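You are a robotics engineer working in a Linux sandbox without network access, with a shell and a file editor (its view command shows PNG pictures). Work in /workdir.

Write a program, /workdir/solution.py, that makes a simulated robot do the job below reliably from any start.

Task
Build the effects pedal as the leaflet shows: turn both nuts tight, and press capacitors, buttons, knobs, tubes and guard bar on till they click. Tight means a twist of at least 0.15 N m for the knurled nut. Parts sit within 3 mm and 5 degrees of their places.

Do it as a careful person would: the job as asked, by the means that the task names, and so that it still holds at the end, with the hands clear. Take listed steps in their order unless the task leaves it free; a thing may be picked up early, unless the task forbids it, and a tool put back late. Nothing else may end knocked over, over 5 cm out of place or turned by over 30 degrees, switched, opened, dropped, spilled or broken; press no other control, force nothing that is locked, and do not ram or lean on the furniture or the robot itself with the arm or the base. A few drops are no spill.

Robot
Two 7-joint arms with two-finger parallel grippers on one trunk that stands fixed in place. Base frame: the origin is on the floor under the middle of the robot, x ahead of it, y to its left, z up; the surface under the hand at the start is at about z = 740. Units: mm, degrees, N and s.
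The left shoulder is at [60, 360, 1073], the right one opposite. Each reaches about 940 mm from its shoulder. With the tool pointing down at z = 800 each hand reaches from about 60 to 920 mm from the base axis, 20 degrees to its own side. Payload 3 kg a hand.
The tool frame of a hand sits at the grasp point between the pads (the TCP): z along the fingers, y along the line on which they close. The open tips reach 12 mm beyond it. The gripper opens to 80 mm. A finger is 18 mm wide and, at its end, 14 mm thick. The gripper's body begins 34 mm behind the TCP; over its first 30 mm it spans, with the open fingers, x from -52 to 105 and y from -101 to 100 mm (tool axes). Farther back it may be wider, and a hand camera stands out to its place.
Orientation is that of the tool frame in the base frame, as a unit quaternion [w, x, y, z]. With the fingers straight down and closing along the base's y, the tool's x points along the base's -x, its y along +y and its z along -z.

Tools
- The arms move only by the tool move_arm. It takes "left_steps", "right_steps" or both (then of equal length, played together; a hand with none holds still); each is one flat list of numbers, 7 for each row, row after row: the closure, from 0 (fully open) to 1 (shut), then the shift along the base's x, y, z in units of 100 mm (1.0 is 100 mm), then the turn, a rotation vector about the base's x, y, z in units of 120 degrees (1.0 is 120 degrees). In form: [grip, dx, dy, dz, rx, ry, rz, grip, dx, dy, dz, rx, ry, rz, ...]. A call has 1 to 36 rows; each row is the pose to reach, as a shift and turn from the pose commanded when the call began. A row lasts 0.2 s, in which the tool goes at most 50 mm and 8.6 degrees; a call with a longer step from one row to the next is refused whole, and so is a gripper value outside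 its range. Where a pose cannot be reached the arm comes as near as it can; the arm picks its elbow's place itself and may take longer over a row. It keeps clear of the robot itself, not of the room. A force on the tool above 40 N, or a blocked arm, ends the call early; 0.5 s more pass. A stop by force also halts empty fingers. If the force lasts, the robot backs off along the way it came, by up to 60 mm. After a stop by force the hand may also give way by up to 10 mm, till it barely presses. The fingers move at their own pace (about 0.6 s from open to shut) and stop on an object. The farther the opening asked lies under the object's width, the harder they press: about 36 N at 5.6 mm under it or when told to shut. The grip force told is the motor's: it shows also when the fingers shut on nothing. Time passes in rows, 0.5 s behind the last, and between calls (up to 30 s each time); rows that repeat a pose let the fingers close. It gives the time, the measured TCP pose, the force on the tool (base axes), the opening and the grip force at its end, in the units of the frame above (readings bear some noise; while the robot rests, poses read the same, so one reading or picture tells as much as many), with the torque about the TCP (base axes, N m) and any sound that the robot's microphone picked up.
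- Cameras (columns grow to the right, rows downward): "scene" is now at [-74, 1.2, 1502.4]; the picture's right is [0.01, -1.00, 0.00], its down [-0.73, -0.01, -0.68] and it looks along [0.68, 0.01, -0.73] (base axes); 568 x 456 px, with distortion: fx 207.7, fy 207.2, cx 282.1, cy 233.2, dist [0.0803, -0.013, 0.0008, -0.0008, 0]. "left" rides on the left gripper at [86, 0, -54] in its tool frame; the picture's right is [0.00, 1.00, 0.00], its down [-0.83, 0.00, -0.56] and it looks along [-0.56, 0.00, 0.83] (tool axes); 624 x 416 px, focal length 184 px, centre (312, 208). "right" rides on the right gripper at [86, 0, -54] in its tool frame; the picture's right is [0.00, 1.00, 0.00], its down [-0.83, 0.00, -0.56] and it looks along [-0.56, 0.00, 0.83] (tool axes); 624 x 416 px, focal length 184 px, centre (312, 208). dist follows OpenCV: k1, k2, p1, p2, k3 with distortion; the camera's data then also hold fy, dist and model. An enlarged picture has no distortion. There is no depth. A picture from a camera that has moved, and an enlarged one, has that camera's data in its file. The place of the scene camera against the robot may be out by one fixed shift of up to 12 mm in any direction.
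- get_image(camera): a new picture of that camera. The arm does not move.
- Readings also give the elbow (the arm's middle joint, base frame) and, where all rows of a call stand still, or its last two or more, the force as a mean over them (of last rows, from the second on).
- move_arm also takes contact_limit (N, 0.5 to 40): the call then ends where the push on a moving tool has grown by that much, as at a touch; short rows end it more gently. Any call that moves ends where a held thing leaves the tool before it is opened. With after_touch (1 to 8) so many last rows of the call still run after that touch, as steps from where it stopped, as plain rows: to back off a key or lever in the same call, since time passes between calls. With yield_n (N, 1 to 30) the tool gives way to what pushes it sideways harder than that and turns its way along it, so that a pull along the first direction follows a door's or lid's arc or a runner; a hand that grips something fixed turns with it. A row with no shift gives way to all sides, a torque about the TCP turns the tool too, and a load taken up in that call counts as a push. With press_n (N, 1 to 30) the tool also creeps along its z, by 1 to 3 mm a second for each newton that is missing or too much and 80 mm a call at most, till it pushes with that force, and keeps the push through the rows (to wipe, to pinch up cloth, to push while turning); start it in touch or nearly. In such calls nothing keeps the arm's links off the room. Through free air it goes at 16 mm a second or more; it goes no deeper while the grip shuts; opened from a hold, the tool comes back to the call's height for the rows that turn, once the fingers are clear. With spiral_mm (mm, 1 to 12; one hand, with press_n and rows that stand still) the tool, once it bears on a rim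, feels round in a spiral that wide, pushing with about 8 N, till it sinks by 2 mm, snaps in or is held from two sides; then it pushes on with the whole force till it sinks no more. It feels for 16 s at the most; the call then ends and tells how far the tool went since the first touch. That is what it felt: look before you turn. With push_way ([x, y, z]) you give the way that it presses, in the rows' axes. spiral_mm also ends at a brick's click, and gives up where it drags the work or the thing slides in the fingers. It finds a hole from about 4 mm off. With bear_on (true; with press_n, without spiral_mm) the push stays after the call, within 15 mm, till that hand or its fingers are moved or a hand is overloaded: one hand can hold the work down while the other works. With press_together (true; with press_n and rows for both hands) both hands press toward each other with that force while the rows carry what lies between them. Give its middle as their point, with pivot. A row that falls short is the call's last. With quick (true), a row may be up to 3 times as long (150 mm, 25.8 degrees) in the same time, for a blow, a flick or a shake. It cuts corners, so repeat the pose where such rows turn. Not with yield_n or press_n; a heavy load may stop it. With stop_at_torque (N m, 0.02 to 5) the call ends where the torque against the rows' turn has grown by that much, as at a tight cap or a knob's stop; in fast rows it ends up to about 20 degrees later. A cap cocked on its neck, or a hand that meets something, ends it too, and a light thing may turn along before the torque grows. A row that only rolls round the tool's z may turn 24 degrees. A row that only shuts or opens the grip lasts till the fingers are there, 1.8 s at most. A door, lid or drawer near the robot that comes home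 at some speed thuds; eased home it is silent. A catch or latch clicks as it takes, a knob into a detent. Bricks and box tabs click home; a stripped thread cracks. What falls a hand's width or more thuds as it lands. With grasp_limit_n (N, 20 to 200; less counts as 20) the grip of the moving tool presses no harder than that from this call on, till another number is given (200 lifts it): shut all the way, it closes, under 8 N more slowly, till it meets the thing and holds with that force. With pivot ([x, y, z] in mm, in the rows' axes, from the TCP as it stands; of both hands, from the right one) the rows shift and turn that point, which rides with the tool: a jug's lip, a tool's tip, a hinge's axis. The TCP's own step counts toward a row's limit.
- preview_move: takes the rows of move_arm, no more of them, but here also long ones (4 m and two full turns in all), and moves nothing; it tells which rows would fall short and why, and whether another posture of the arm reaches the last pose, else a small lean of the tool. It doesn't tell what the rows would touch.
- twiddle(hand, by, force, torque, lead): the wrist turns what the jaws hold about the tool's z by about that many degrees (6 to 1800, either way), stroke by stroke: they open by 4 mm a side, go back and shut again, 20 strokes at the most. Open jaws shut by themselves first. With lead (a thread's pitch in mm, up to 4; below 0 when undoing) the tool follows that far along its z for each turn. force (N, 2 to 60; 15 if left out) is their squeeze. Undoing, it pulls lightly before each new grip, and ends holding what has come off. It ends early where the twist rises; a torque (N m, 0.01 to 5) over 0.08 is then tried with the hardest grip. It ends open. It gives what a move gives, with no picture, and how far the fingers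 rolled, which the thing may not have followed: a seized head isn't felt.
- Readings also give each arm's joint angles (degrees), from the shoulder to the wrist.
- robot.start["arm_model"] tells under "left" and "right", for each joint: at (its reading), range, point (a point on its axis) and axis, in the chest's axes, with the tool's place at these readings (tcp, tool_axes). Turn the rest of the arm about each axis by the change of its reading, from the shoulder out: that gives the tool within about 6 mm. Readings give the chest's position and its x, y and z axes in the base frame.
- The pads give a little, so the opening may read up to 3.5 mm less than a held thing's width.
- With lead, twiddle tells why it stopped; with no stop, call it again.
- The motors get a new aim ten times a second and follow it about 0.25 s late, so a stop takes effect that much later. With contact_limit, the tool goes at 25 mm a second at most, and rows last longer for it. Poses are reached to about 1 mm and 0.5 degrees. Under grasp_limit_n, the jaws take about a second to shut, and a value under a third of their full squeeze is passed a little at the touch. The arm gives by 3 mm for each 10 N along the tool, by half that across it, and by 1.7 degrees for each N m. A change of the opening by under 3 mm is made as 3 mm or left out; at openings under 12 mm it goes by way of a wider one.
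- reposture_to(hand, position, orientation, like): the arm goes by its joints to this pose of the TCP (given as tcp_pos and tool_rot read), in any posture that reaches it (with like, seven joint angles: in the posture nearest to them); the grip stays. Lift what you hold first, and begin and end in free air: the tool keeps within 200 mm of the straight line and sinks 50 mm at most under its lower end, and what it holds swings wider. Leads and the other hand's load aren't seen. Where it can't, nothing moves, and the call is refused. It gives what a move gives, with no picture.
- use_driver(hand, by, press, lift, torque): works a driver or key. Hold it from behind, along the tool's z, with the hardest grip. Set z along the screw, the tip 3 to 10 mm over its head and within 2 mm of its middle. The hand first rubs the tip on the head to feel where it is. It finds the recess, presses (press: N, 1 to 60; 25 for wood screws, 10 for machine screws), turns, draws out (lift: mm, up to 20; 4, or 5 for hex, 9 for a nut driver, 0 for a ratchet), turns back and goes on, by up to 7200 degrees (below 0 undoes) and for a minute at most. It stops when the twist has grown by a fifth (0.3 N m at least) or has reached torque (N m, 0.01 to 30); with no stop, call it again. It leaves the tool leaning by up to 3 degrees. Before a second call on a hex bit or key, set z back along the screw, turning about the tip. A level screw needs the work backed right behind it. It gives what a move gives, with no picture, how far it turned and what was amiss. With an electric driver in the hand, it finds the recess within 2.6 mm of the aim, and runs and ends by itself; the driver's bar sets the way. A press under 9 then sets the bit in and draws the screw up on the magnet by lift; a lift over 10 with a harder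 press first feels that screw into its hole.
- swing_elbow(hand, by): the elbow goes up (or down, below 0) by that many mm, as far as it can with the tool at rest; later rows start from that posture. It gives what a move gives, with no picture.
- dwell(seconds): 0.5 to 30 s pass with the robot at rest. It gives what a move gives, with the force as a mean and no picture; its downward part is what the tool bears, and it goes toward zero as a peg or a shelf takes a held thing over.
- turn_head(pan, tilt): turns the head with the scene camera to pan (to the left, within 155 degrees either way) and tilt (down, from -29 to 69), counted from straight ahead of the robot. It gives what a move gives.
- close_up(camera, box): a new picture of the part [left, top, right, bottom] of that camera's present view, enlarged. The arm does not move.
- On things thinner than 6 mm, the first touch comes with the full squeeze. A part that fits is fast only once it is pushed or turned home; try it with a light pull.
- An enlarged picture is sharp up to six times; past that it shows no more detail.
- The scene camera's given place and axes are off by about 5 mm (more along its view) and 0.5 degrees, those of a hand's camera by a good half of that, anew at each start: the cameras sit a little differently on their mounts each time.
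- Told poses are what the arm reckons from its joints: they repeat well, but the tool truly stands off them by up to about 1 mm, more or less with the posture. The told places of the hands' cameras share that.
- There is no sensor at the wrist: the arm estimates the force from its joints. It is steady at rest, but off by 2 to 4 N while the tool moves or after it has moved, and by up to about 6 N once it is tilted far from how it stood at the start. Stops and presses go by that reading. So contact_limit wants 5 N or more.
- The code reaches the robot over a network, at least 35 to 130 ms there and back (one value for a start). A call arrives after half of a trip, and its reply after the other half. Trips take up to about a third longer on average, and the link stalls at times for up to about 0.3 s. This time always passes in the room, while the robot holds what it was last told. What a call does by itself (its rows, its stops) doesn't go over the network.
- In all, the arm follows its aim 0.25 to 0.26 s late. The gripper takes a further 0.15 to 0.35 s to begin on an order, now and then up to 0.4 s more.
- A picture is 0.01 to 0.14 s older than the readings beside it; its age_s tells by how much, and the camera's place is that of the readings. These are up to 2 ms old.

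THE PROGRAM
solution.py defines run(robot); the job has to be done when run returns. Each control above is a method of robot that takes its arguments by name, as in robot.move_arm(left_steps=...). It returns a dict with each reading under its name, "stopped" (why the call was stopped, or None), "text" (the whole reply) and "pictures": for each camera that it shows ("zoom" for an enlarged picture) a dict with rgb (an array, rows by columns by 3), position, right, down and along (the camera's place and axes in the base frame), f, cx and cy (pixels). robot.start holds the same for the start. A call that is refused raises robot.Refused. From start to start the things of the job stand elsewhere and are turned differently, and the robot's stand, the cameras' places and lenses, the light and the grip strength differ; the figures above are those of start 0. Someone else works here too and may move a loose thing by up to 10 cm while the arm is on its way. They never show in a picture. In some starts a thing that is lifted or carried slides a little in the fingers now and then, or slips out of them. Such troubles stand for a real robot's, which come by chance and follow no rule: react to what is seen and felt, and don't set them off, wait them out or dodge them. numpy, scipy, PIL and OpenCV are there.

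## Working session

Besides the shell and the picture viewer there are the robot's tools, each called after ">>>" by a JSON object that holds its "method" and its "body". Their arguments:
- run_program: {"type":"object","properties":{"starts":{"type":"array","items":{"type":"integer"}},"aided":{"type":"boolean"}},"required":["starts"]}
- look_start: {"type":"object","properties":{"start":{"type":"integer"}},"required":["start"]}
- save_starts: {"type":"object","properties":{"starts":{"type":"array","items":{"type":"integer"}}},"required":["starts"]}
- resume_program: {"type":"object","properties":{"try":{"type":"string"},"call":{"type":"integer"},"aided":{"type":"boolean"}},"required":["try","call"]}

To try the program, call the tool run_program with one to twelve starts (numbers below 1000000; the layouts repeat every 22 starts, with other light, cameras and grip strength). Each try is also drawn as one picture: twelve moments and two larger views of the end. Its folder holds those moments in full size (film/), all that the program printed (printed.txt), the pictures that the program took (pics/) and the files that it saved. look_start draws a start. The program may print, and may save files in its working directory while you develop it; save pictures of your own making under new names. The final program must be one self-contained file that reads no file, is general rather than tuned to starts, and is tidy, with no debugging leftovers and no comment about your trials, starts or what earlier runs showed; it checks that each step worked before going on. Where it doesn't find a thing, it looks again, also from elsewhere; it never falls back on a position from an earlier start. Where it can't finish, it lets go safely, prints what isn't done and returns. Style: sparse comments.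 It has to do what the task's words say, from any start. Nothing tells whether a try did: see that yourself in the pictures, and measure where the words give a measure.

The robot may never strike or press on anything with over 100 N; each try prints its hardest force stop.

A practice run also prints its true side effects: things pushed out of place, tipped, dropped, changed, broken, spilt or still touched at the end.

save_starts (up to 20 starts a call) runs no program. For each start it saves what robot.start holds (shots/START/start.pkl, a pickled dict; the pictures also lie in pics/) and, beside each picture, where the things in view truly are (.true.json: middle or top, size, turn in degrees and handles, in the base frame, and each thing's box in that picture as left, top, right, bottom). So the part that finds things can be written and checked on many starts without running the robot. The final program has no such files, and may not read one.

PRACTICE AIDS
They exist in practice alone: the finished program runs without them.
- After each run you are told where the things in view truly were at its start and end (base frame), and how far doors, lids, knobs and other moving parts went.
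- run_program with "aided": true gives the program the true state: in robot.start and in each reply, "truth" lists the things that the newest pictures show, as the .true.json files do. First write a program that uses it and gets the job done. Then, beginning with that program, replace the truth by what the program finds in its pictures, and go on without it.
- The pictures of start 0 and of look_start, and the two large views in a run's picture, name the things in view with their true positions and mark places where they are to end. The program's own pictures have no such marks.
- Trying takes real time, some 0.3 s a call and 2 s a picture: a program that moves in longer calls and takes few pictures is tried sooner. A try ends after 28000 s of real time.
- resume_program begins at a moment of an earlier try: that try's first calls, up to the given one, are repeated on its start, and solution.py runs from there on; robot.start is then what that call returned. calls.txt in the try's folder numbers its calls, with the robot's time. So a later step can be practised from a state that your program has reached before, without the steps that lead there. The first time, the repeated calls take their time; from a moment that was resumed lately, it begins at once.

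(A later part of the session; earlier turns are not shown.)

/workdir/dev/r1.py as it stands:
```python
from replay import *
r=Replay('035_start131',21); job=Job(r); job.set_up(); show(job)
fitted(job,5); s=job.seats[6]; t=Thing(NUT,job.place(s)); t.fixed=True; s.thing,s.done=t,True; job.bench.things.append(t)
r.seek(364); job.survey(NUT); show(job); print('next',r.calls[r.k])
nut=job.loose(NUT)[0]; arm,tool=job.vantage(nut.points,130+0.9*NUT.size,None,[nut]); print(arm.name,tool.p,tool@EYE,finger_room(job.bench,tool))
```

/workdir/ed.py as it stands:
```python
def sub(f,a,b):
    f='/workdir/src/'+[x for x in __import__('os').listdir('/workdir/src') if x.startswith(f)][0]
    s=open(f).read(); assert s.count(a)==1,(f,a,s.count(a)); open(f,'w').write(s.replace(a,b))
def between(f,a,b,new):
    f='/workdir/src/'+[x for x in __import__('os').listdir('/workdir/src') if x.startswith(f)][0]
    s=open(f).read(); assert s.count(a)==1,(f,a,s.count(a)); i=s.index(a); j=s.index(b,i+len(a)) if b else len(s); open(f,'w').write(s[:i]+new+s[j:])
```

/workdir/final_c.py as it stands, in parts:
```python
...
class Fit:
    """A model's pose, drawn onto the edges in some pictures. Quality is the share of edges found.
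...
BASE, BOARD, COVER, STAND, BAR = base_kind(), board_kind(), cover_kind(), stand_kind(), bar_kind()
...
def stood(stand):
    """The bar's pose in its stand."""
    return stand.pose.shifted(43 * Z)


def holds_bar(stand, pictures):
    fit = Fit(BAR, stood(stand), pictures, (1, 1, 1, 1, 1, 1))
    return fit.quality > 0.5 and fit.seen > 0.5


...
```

```bash
cd /workdir && cat > /tmp/e.py <<'E'
from ed import *
sub('40','''    fit = Fit(BAR, stood(stand), pictures, (1, 1, 1, 1, 1, 1))
    return fit.quality > 0.5 and fit.seen > 0.5
''','''    fits = [Fit(BAR, stood(stand), [picture], (1, 1, 1, 1, 1, 1)) for picture in pictures]
    return any(fit.quality > 0.32 and fit.seen > 0.5 for fit in fits)
''')
E
PYTHONPATH=/workdir python /tmp/e.py; cd dev; python r1.py | grep -vE "fixed|^find|^pads|^level" | tail -16; cd ..; awk 'NR>=170 && NR<=345' runs/033_start118/calls.txt | sed 's/ s move_arm/m/; s/ s close_up/C/' | tr '\n' ';'; grep -l "nut slipped" runs/*/log.txt runs/*/printed.txt; grep -h "slipped" runs/02[1-9]*/log.txt runs/03*/printed.txt | sort | uniq -c
```

```text
    cream knob 0.75 [ 666. -230.  757.] [-0. -0.  1.] 
pedal [364] 0.75 1.0 [-1.8  3.7  0.4 -0.   0.  -2.4] z 0.36
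stock guard 0.58 [ 738. -288.  792.]
stock guard 1.00 [ 738. -288.  792.] tube 1.14 [ 628. -226.  759.] tube 1.05 [ 578. -291.  759.] butto 1.00 [ 628. -189.  756.] butto 1.00 [589.  68. 757.] yello 0.97 [ 551. -152.  757.] teal  0.79 [ 709. -163.  758.] cream 0.80 [ 666. -230.  757.] nut 0.56 [ 454. -326.  752.]
stock guard 1.00 [ 738. -288.  792.] tube 1.14 [ 628. -226.  759.] tube 1.05 [ 578. -291.  759.] butto 1.00 [ 628. -189.  756.] butto 1.00 [589.  68. 757.] yello 0.97 [ 551. -152.  757.] teal  0.79 [ 709. -163.  758.] cream 0.80 [ 666. -230.  757.] nut 0.83 [ 755. -321.  761.]
    guard bar 1.0 [ 738. -288.  792.] [ 0. -0.  1.] 
    tube 1.14 [ 628. -226.  759.] [ 0.8 -0.6 -0. ] 
    tube 1.05 [ 578. -291.  759.] [ 0.9 -0.5 -0. ] 
    button 1.0 [ 628. -189.  756.] [ 0. -0.  1.] 
    button 1.0 [589.  68. 757.] [-0. -0.  1.] 
    yellow knob 0.97 [ 551. -152.  757.] [-0.1 -0.2  1. ] 
    teal knob 0.79 [ 709. -163.  758.] [-0.1 -0.   1. ] 
    cream knob 0.8 [ 666. -230.  757.] [-0. -0.  1.] 
    nut 0.83 [ 755. -321.  761.] [0.9 0.4 0. ] 
next 390
right [ 740.03 -326.07  852.07] [ 659.5  -355.38  905.87] 16.0
170 259.6m;171 260.6m;172 262.2m;173 263.8m;174 265.2m;175 266.8m;176 271.2m;177 271.3C;178 271.6C;179 273.5m;180 273.6C;181 274.7m;182 275.7m;183 276.7m;184 282.3m;185 283.9m;186 286.1m;187 286.2C;188 290.4m;189 290.5C;190 296.9m;191 300.3m;192 300.4C;193 301.5m;194 302.7m;195 303.7m;196 304.7m;197 306.4m;198 307.8m;199 309.2m;200 310.8m;201 313.9m;202 314.0C;203 314.3C;204 315.9m;205 316.1C;206 316.2C;207 317.6m;208 318.6m;209 319.6m;210 321.8m;211 323.4m;212 328.2m;213 330.0m;214 335.2m;215 339.1m;216 340.5m;217 345.7m;218 349.5m;219 351.4m;220 356.6m;221 360.4m;222 362.2m;223 367.4m;224 371.3m;225 373.1m;226 378.3m;227 382.1m;228 383.7m;229 388.9m;230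 392.7m;231 394.7m;232 399.9m;233 403.8m;234 405.4m;235 410.6m;236 414.4m;237 416.4m;238 421.6m;239 425.4m;240 427.4m;241 432.7m;242 436.6m;243 438.5m;244 443.7m;245 447.5m;246 449.2m;247 454.4m;248 458.2m;249 460.3m;250 465.5m;251 469.3m;252 470.9m;253 476.1m;254 479.9m;255 482.0m;256 487.2m;257 491.0m;258 492.4m;259 497.6m;260 501.5m;261 503.3m;262 505.1m;263 506.9m;264 508.7m;265 511.1m;266 512.9m;267 515.5m;268 517.8m;269 521.0m;270 522.7m;271 523.7m;272 524.7m;273 525.7m;274 526.7m;275 529.0m;276 531.2m;277 531.3C;278 534.0m;279 534.2C;280 536.7m;281 536.8C;282 537.9m;283 539.1m;284 540.1m;285 541.1m;286 542.7m;287 544.4m;288 545.8m;289 547.6m;290 550.1m;291 550.2C;292 554.1m;293 557.0m;294 557.1C;295 557.2C;296 557.3C;297 557.4C;298 560.4m;299 563.5m;300 563.7C;301 563.9C;302 564.0C;303 564.1C;304 576.9m;305 577.0C;306 579.5m;307 579.6C;308 580.7m;309 581.9m;310 583.0m;311 584.0m;312 585.6m;313 587.2m;314 588.6m;315 590.2m;316 591.9m;317 593.8m;318 593.9C;319 597.9m;320 600.7m;321 600.8C;322 600.9C;323 601.0C;324 601.1C;325 604.2m;326 607.2m;327 607.3C;328 607.4C;329 607.6C;330 607.7C;331 621.3m;332 621.4C;333 624.0m;334 624.1C;335 625.1m;336 626.4m;337 627.4m;338 628.5m;339 630.1m;340 631.7m;341 633.1m;342 634.8m;343 638.1m;344 638.2C;345 638.5C;runs/008_start1/log.txt
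runs/012_start0/log.txt
runs/012_start13/log.txt
runs/012_start14/log.txt
runs/012_start5/log.txt
runs/012_start9/log.txt
runs/018_start2/log.txt
runs/022_start36/log.txt
runs/029_start47/log.txt
runs/029_start50/log.txt
runs/029_start52/log.txt
runs/031_start47/log.txt
runs/033_start118/printed.txt
runs/035_start131/printed.txt
      1 Setback: the capacitor slipped out of the right hand.
      1 Setback: the cover slipped out of the left hand.
      2 Setback: the guard bar slipped out of the right hand.
      4 Setback: the nut slipped out of the right hand.
      1 Setback: the transformer slipped out of the left hand.
      1 TROUBLE the button slipped out of the right hand
      1 TROUBLE the capacitor slipped out of the left hand
      1 TROUBLE the capacitor slipped out of the right hand
      2 TROUBLE the circuit board slipped out of the left hand
      2 TROUBLE the cover slipped out of the left hand
      1 TROUBLE the cream knob slipped out of the right hand
      1 TROUBLE the guard bar slipped out of the left hand
      4 TROUBLE the guard bar slipped out of the right hand
      3 TROUBLE the nut slipped out of the left hand
      1 TROUBLE the nut slipped out of the right hand
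      1 TROUBLE the teal knob slipped out of the left hand
      1 TROUBLE the teal knob slipped out of the right hand
      1 TROUBLE the tube slipped out of the right hand
      1 TROUBLE the yellow knob slipped out of the left hand
```

```bash
cd /workdir && ls && wc -l src/*.py solution.py && cmp solution.py final_c.py && echo same
```

```text
build.py
dev
ed.py
final_a.py
final_b.py
final_c.py
lg.py
mont.py
pics
runs
shots
sl.sh
solution.py
src
src_bak_012
src_bak_018
src_bak_019
src_bak_021
src_bak_023
src_bak_027
src_bak_030
src_bak_033
start0
tr.py
truth.py
x_cover.py
    36 src/05_dev.py
   168 src/10_geometry.py
   277 src/20_edges.py
   233 src/30_arms.py
   193 src/35_parts.py
   399 src/40_sight.py
   330 src/50_plans.py
   131 src/60_moves.py
   289 src/65_watch.py
   547 src/70_job.py
  2529 solution.py
  5132 total
same
```

```bash
cd /workdir && cat src/40_sight.py
```

```text
# ---------------------------------------------------------------- finding things

TRAY = 9
CELL = 1.5
FAINT, SURE = 0.4, 0.58


class Thing:
    def __init__(self, kind, pose, score=1.0):
        self.kind, self.pose, self.score = kind, pose, score
        self.fixed = kind.name in ("base", "stand", "leaflet", "obstacle")
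        self.inspected = self.carried = self.cleared = self.felt = False
        self.setbacks = 0

    @property
    def pose(self):
        return self._pose

    @pose.setter
    def pose(self, pose):
        self._pose, self.points = pose, pose @ self.kind.points
        self.bounds = self.points.min(0), self.points.max(0)

    @property
    def sure(self):
        return self.fixed or self.score > SURE

    def distance(self, P):
        return self.kind.distance(self.pose.inv @ P)

    def overlaps(self, other):
        return (norm(self.pose.p - other.pose.p) < self.kind.size + other.kind.size and
                min(other.distance(np.vstack([self.points, self.pose.p])).min(), self.distance(other.points).min()) < -3)


class Bench:
    """The mat on its tray, the table around it, and what is known to be on them."""

    def __init__(self, middle):
        self.level, self.middle, self.things, self.mistakes = middle[2], middle, [], []
        self.mat, self.half, self.front = Pose(middle), vec(400, 500), -np.inf
        xs, ys = np.arange(-250, 235, CELL), np.arange(-460, 460, CELL)
        self.cells = middle + grid(xs, ys, [0]).reshape(len(xs), len(ys), 3)
        self.bare = np.zeros(self.cells.shape[:2], bool)

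    def of(self, kind):
        return [thing for thing in self.things if thing.kind is kind]

    def with_things(self, things):
        bench = copy(self)
        bench.things = list(things)
        return bench

    def inside(self, P):
        """How far within the tray's border."""
        return (self.half - abs((self.mat.inv @ P)[..., :2])).min(-1)

    def floor(self, P, overhang=0):
        return self.level - TRAY * (self.inside(P) < -overhang)

    def support(self, p):
        """The height of the surface under a point."""
        heights = [self.floor(p, 4)]
        for thing in self.things:
            deck, q = thing.kind.deck, thing.pose.inv @ p
            if deck and q[2] > deck.hi[2] and (abs(q[:2]) < deck.hi[:2]).all():
                heights.append((thing.pose @ vec(*q[:2], deck.hi[2]))[2])
        return max(heights)

    def over_floor(self, P):
        above = P[:, 2] - self.level
        return np.minimum(above + TRAY, np.maximum(above, -self.inside(P)))

    def clearance(self, P, ignore=(), limit=20):
        """The distance of each point from the nearest thing, up to the limit."""
        gap, lo, hi = np.full(len(P), float(limit)), P.min(0) - limit, P.max(0) + limit
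        for thing in self.things:
            low, high = thing.bounds
            if thing not in ignore and (low < hi).all() and (high > lo).all():
                near = ((P > low - limit) & (P < high + limit)).all(1)
                if near.any():
                    gap[near] = np.minimum(gap[near], thing.distance(P[near]))
        return gap

    def screened(self, P, eye, own):
        """The share of the points that large things hide from the eye."""
        near = [t for t in self.things if t.kind.big and t not in own and norm(t.pose.p - P[0]) < 300]
        return float(hidden(P, eye, [Placed(solid, t.pose) for t in near for solid in t.kind.opaque], 0).mean())

    def rectangle(self, mask):
        """The pose and half sizes of the smallest rectangle around the cells."""
        centre, size, degrees = cv2.minAreaRect((self.cells[mask] - self.middle)[:, :2].astype(np.float32))
        return Pose(self.middle + vec(*centre, 0), turn(Z, degrees)), vec(*size) / 2


class View:
    """Pictures from one camera position, laid out on the bench's cells at a height over the mat or over a thing's deck."""

    def __init__(self, pictures, bench, height=10, on=None):
        self.pictures, self.bench, self.eye = pictures, bench, pictures[0].camera.p
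        self.ground = (on.pose @ on.kind.deck.hi)[2] if on else bench.level
        self.P = P = bench.cells + (self.ground - bench.level + height) * Z
        self.tints, self.source = np.zeros(P.shape, np.float32), np.full(P.shape[:2], -1)
        best = np.zeros(P.shape[:2])
        if on:
            best[(abs((bench.of(BASE)[0].pose.inv @ P)[..., :2]) > BASE.deck.hi[:2] + 10).any(-1)] = np.inf
        for k, picture in enumerate(pictures):
            uv = picture.project(P)
            merit = np.minimum(np.minimum(uv, vec(picture.width, picture.height) - uv).min(-1), 60) * picture.f
            take = merit > best
            take[take] = picture.shows(P[take])
            self.tints[take], self.source[take], best[take] = picture.tint(P[take]), k, merit[take]
        self.free = (self.source >= 0).astype(np.uint8)

    def slid(self, P, z):
        """The points, moved along their lines of sight to a level."""
        return self.eye + (P - self.eye) * (z - self.eye[2]) / np.minimum(P[..., 2:] - self.eye[2], -40)

    def blank(self, thing):
        for P in (thing.pose @ solid.points for solid in thing.kind.solids):
            if self.ground == self.bench.level or P[:, 2].max() > self.ground + 1:
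                cells = (self.slid(P, self.P[0, 0, 2]) - self.P[0, 0]) / CELL
                hull = cv2.convexHull(np.round(cells[:, 1::-1]).astype(np.int32))
                cv2.fillConvexPoly(self.free, hull, 0)
                cv2.polylines(self.free, [hull], True, 0, 3)

    def peaks(self, cue, radius, count):
        """The cells around which a patch of the cue stands out most."""
        cue = (cue * self.free).astype(np.float32)
        narrow, wide = (cv2.GaussianBlur(cue, (0, 0), k * radius / CELL) for k in (0.7, 1.6))
        response, found = (narrow - 0.8 * wide) * (self.source >= 0), []
        while len(found) < count and response.max() > 0.035:
            found.append(np.unravel_index(response.argmax(), response.shape))
            cv2.circle(response, (int(found[-1][1]), int(found[-1][0])), int(1.8 * radius / CELL), 0, -1)
        return found

    def sightings(self, kind, count):
        within = self.bench.inside(self.P) > {STAND: 14, BAR: -50}.get(kind, -np.inf)
        cue = kind.cue(self.tints) * within * (self.P[..., 0] > self.bench.front + 8)
        height = {COVER: 30, TRANSFORMER: 20}.get(kind, 10)
        radius = {BAR: 66, TUBE: 16}.get(kind, 30 if kind.patch > 30 else 10)
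        found = []
        for cell in self.peaks(cue, kind.patch, count):
            point = self.slid(self.P[cell], self.ground + self.bench.floor(self.P[cell]) - self.bench.level + height)
            around = point + 0.6 * kind.size * grid((-1, 0, 1), (-1, 0, 1), [0])
            shown = [p for p in self.pictures if p.shows(around).any()] if kind.big else []
            thing = locate(kind, point, shown or [self.pictures[self.source[cell]]], self.bench, radius)
            thing.score *= 1 - 0.4 * ramp(-self.bench.inside(thing.pose.p), 50, 110)
            found.append(thing)
        return [thing for thing in found if thing.pose.p[0] > self.bench.front]


def agreement(kind, pose, pictures):
    """How much more the part's place than its surroundings has the part's colour."""
    inside, outside = [], []
    for picture in pictures:
        spots = pose @ kind.spots
        halo = pose.p + (kind.size + 5) * rim(1, 0, ANY)[:, 0] @ swing(Z, picture.camera.p - pose.p).T
        if kind is BAR:
            halo = pose @ np.vstack([kind.spots * vec(1, 1 + 0.2 * s, 1) + 12 * s * Z for s in SIDES])
        spots, halo = spots[picture.shows(spots)], halo[picture.shows(halo)]
        for P, rates in ((spots, inside), (halo, outside)):
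            tints = picture.tint(P)
            if len(halo) > 4:
                tints[:, 2] = picture.light(P) - np.median(picture.light(halo))
            rates += list(kind.cue(tints))
    return np.mean(inside or [0]) - (2 if kind is BAR else 0 if kind.big else 1) * np.mean(outside or [0])


def rated(kind, fit, pictures):
    """The fitted thing with a score. Shiny parts mirror their neighbours, so from close by their edges count most."""
    tint = ramp(agreement(kind, fit.pose, pictures), 0.05, 0.7 if kind is STAND else 0.5)
    shiny = kind is BAR or kind in (TUBE, NUT) and pictures[0].scale(fit.pose.p) > 3.5
    least = 0.7 if shiny else 0.3
    edges = ramp(fit.seen, 0.15, 0.55) * {TUBE: fit.quality / 0.75, BAR: 2 * fit.quality - 0.35}.get(kind, fit.quality)
    return Thing(kind, fit.pose, float((least + (1 - least) * tint) * edges))


def best(things):
    return max(things, key=lambda thing: thing.score)


def tilts(pose, degrees):
    return [pose.nudged(np.r_[0, 0, 0, degrees * heading(a)]) for a in range(0, 360, 60)]


def locate(kind, point, pictures, bench, radius):
    """The thing that best explains the pictures, lying at rest within the radius of the point."""
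    step = 5 if kind.patch > 30 else 4 if kind is BAR else 2
    poses = [Pose((*point[:2], bench.support(point) + height), R) for R, height in kind.rests]
    if kind is STAND:
        poses = [pose.shifted(58 * s * pose.R[:, 1]) for pose in poses for s in SIDES]
    poses = sweep(kind, poses, pictures, level_shifts(radius, step), step)
    upright = [pose for pose in poses[3:] if kind.round and pose.axis[2] > 0.9]
    spread = (6, 6, 4, 5, 5, 5) if kind is BOARD else (6, 6, 1, 1, 1, 5) if kind.big else (4, 4, 1.5, 8, 8, 8)
    reaches = (6, 4, 3, 2, 1.2) if step > 2 else (2.5, 1.5, 1)
    return best(rated(kind, Fit(kind, pose, pictures, spread, reaches), pictures) for pose in poses[:3] + upright)


def flipped(pose):
    return pose @ Pose(R=turn(X, 180))


def resting(kind, R):
    """The nearest attitude in which the part lies flat, and the height of its origin then."""
    ups = [(s * rest[2], height) for rest, height in kind.rests for s in SIDES]
    if kind.round:
        ups = [(np.sign(R[2, 2]) * Z, kind.half), (unit(R[2] * vec(1, 1, 0)), kind.radius)]
    up, height = max(ups, key=lambda rest: R[2] @ rest[0])
    return swing(R @ up, Z) @ R, height


def at_rest(kind, pose, bench):
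    R, height = resting(kind, pose.R)
    return Pose((*pose.p[:2], bench.support(pose.p) + height), R)


def lies_flat(thing, bench, degrees=3):
    return norm(thing.pose.gap(at_rest(thing.kind, thing.pose, bench))[3:]) < degrees


def refine(thing, pictures, bench, radius=8):
    """The thing as close pictures show it: flat on the bench, unless a tilt explains them clearly better."""
    kind = thing.kind

    def fitted(pose, spread, reaches=(2.5, 1.5, 0.9, 0.6)):
        return rated(kind, Fit(kind, pose, pictures, spread, (*reaches, 0.8, 0.6)), pictures)

    free, level = (5, 5, 5, 15, 15, 15), (4, 4, 0.4, 1, 1, 8)
    starts = sweep(kind, [thing.pose], pictures, level_shifts(radius, 2), 2)
    if thing.inspected:
        spread = (3, 3, 0.5, 1, 1, 3) if lies_flat(thing, bench) else (3, 3, 1.5, 3, 3, 3)
        return best(fitted(pose, spread) for pose in [thing.pose] + starts)
    if not kind.big:
        starts.append(locate(kind, thing.pose.p, pictures, bench, radius).pose)
    loose = best(fitted(pose, free) for pose in starts)
    if kind is BAR:
        loose = best([loose] + [fitted(pose, free, (12, 8, 5, 3, 2, 1.2)) for pose in starts + tilts(starts[0], 10)])
    if kind is BOARD:
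        return loose
    flat = best(fitted(at_rest(kind, pose, bench), level) for pose in starts + [loose.pose])
    others = [t for t in bench.things if norm(t.pose.p - thing.pose.p) > 5]
    propped = abs(bench.inside(flat.pose.p)) < kind.size or any(t.distance(flat.points).min() < 1 for t in others)
    if not kind.big and (propped or flat.score < 0.6):
        loose = best([loose] + [fitted(pose, free, (3, 2, 1.3, 0.9)) for pose in tilts(loose.pose, 22)])
    return loose if loose.score > flat.score + (0.04 if propped and not lies_flat(loose, bench, 6) else 0.2) else flat


def tube_marks(pose, picture):
    """The higher, the better a light cap at the pose's top and a dark band between pins at its foot match the picture."""
    out = unit((pose.inv @ picture.camera.p) * vec(1, 1, 0))
    around = vec(*[turn(Z, a) @ out for a in range(-48, 49, 3)])

    def patch(r, lo, hi):
        return picture.light(pose @ (r * around + np.arange(lo, hi + 0.1, 0.5)[:, None, None] * Z))

    def banding(light):
        return abs(light[3:] - light[:-3]).mean()

    cap, band, pins = patch(7.5, 17, 25), patch(6.4, -22.5, -19.5), [patch(6, -18, -15), patch(6, -26.5, -24)]
    return (cap.mean() - 2.6 * band.mean() + 0.8 * sum(light.mean() for light in pins)
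            + 2 * (banding(patch(6.2, -25, -17)) - banding(cap)))


def right_way_round(thing, pictures):
    """The part's pose with z toward its top, and how clearly the pictures tell the ends apart."""
    poses = thing.pose, flipped(thing.pose)
    if thing.kind is TUBE:
        fits = [Fit(TUBE, pose, pictures, (4, 4, 0.4, 1, 1, 4), (2.5, 1.5, 0.9, 0.6)) for pose in poses]
        scores = [sum(6 * fit.quality + tube_marks(fit.pose, picture) for picture in pictures) for fit in fits]
        poses, marks = (thing.pose, fits[1].pose), (scores[0] - scores[1]) / 4
    elif thing.kind in (NUT, TRANSFORMER):
        marks = 1 if thing.felt else np.sign(thing.pose.axis[2])
    else:
        marks = sum(top_marks(thing, picture) for picture in pictures) if thing.kind.round else 1
    return poses[int(marks < 0)], abs(marks)


def top_marks(thing, picture):
    """Above zero if the end that the picture shows says that the part's z points to its top.
    A capacitor's foot is blue; that of a button or knob has a hole, which doesn't show in deep shade."""
    kind, pose = thing.kind, thing.pose
    end = np.sign((picture.camera.p - pose.p) @ pose.axis)
    inner, outer = (pose @ np.concatenate([rim(0.36 * kind.radius + s * d, end * kind.half, ANY, n=48)[:, 0]
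                                           for d in (1, 1.6, 2.2)]) for s in SIDES)
    facing = end * unit(picture.camera.p - inner[0]) @ pose.axis
    if picture.shows(inner).mean() < 0.9:
        return 0.0
    if kind is CAPACITOR:
        foot, lit = kind.cue(picture.tint(inner)).mean(), 1
    else:
        light = picture.light(outer).mean()
        foot, lit = ramp(light - picture.light(inner).mean(), 0.1, 0.28), ramp(light, 1.7, 2.6)
    return float(end * ramp(facing, 0.15, 0.45) * ((1 - foot) * lit - foot))


def aligned(kind, pose, reference):
    """Of the poses that look like this one, the nearest to the reference."""
    if kind.round:
        sign = 1 if kind is TUBE else np.sign(pose.axis @ reference.axis)
        return Pose(pose.p, swing(reference.axis, sign * pose.axis) @ reference.R)
    axes = [X, Y, Z] if kind is TRANSFORMER else [Z] if kind in (STAND, BAR) else []
    return min([pose] + [pose @ Pose(R=turn(axis, 180)) for axis in axes], key=lambda p: norm(p.gap(reference)[3:]))


def mat_tint(picture, P):
    """The mat is the bluest large area on the table."""
    tints = picture.tint(P[picture.shows(P)]) + picture.mount.cast
    blue = tints[:, 1] - tints[:, 0]
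    return np.median(tints[blue > np.percentile(blue, 80) - 0.12], 0) * vec(1, 1, 0)


def patches(mask, least):
    """The connected patches of a mask that cover at least so many square mm."""
    n, labels, stats, _ = cv2.connectedComponentsWithStats(mask.astype(np.uint8))
    return [labels == k for k in range(1, n) if stats[k, cv2.CC_STAT_AREA] * CELL ** 2 >= least]


def find_mat(bench, views):
    """Takes the mat's place, and that of the table's front edge, from views."""
    wood = np.any([(wooden(view.tints) > 0.4) & (view.free > 0) for view in views], 0)
    bench.front = bench.cells[np.argmax(wood.mean(1) > 0.35), 0, 0]
    plain = np.any([(like(view.tints, 0, 0, 0.11) > 0.4) & (view.free > 0) for view in views], 0)
    pieces = patches(cv2.morphologyEx(plain.astype(np.uint8), cv2.MORPH_OPEN, np.ones((5, 5))), 8000)
    if pieces:
        bench.mat, half = bench.rectangle(np.any(pieces, 0))
        bench.half, bench.bare = half + 3.5, np.any(pieces, 0)
        bench.front = min(bench.front, bench.cells[bench.bare][:, 0].min())


def find_leaflet(bench, pictures):
    poses = [Pose(bench.middle + vec(220, 0, -TRAY), R) for R, _ in LEAFLET.rests]
    pose = sweep(LEAFLET, poses, pictures, grid(np.arange(-72, 73, 8), np.arange(-200, 201, 10), [0]), 8)[0]
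    fit = Fit(LEAFLET, pose, pictures, (20, 20, 0.5, 0.1, 0.1, 5), (14, 10, 7, 5))
    return Thing(LEAFLET, fit.pose if fit.quality > 0.4 else Pose(bench.middle + vec(180, 0, -TRAY)), fit.quality)


def obstacle(solid, pose, size):
    return Thing(Kind("obstacle", [solid], None, None, [], 0, size, []), pose)


def find_holders(bench, views):
    """The wooden rails and rings on the mat, as blocks to keep clear of."""
    wood = np.any([(wooden(view.tints) > 0.4) & (view.free > 0) for view in views], 0) & (bench.inside(bench.cells) > 14)
    holders = []
    for patch in patches(cv2.morphologyEx(wood.astype(np.uint8), cv2.MORPH_OPEN, np.ones((2, 2))), 90):
        pose, (a, b) = bench.rectangle(patch)
        solid = Post(max(a, b), (0, 12)) if min(a, b) > 0.8 * max(a, b) else Box((-a, a), (-b, b), (0, 9))
        holders.append(obstacle(solid, pose, np.hypot(a, b) + 6))
    return holders


def stood(stand):
    """The bar's pose in its stand."""
    return stand.pose.shifted(43 * Z)


def holds_bar(stand, pictures):
    fits = [Fit(BAR, stood(stand), [picture], (1, 1, 1, 1, 1, 1)) for picture in pictures]
    return any(fit.quality > 0.32 and fit.seen > 0.5 for fit in fits)


def take_stock(bench, views, wanted):
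    """Adds the things that the views show to the bench, up to the wanted number of each kind.
    Those seen but faintly so far have to give way to better ones."""
    def admit(found):
        for thing in sorted(found, key=lambda t: -t.score):
            mistaken = any(kind is thing.kind and norm(p - thing.pose.p) < 8 for kind, p in bench.mistakes)
            solid = [t for t in bench.things if t.kind.cue and (t.kind, thing.kind) != (STAND, BAR)]
            if (thing.score > FAINT and len(bench.of(thing.kind)) < wanted[thing.kind] and not mistaken
                    and not any(thing.overlaps(t) for t in solid)):
                for new in [thing] + [Thing(BAR, stood(thing))] * (thing.kind is STAND):
                    bench.things.append(new)
                    for view in views:
                        view.blank(new)

    def seek(kind):
        lacking = wanted[kind] - len(bench.of(kind))
        if lacking <= 0:
            return []
        found = [thing for view in views for thing in view.sightings(kind, 2 if kind.patch > 30 else lacking + 3)]
        return found + [thing for thing in faint if thing.kind is kind]

    faint = [thing for thing in bench.things if not thing.sure]
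    bench.things = [thing for thing in bench.things if thing.sure]
    for view in views:
        for thing in bench.things:
            view.blank(thing)
    if BAR in wanted:
        admit(Thing(BAR, stood(stand)) for stand in bench.of(STAND) if any(holds_bar(stand, v.pictures) for v in views))
    for kind in wanted:
        if kind.size > 25 and not kind.round and kind is not BAR:
            admit(seek(kind))
    admit([thing for kind in wanted if kind.round and kind not in (NUT, CREAM_KNOB) for thing in seek(kind)])
    admit([thing for kind in wanted if kind in (NUT, CREAM_KNOB) for thing in seek(kind)])
    if BAR in wanted:
        admit(seek(BAR))
```

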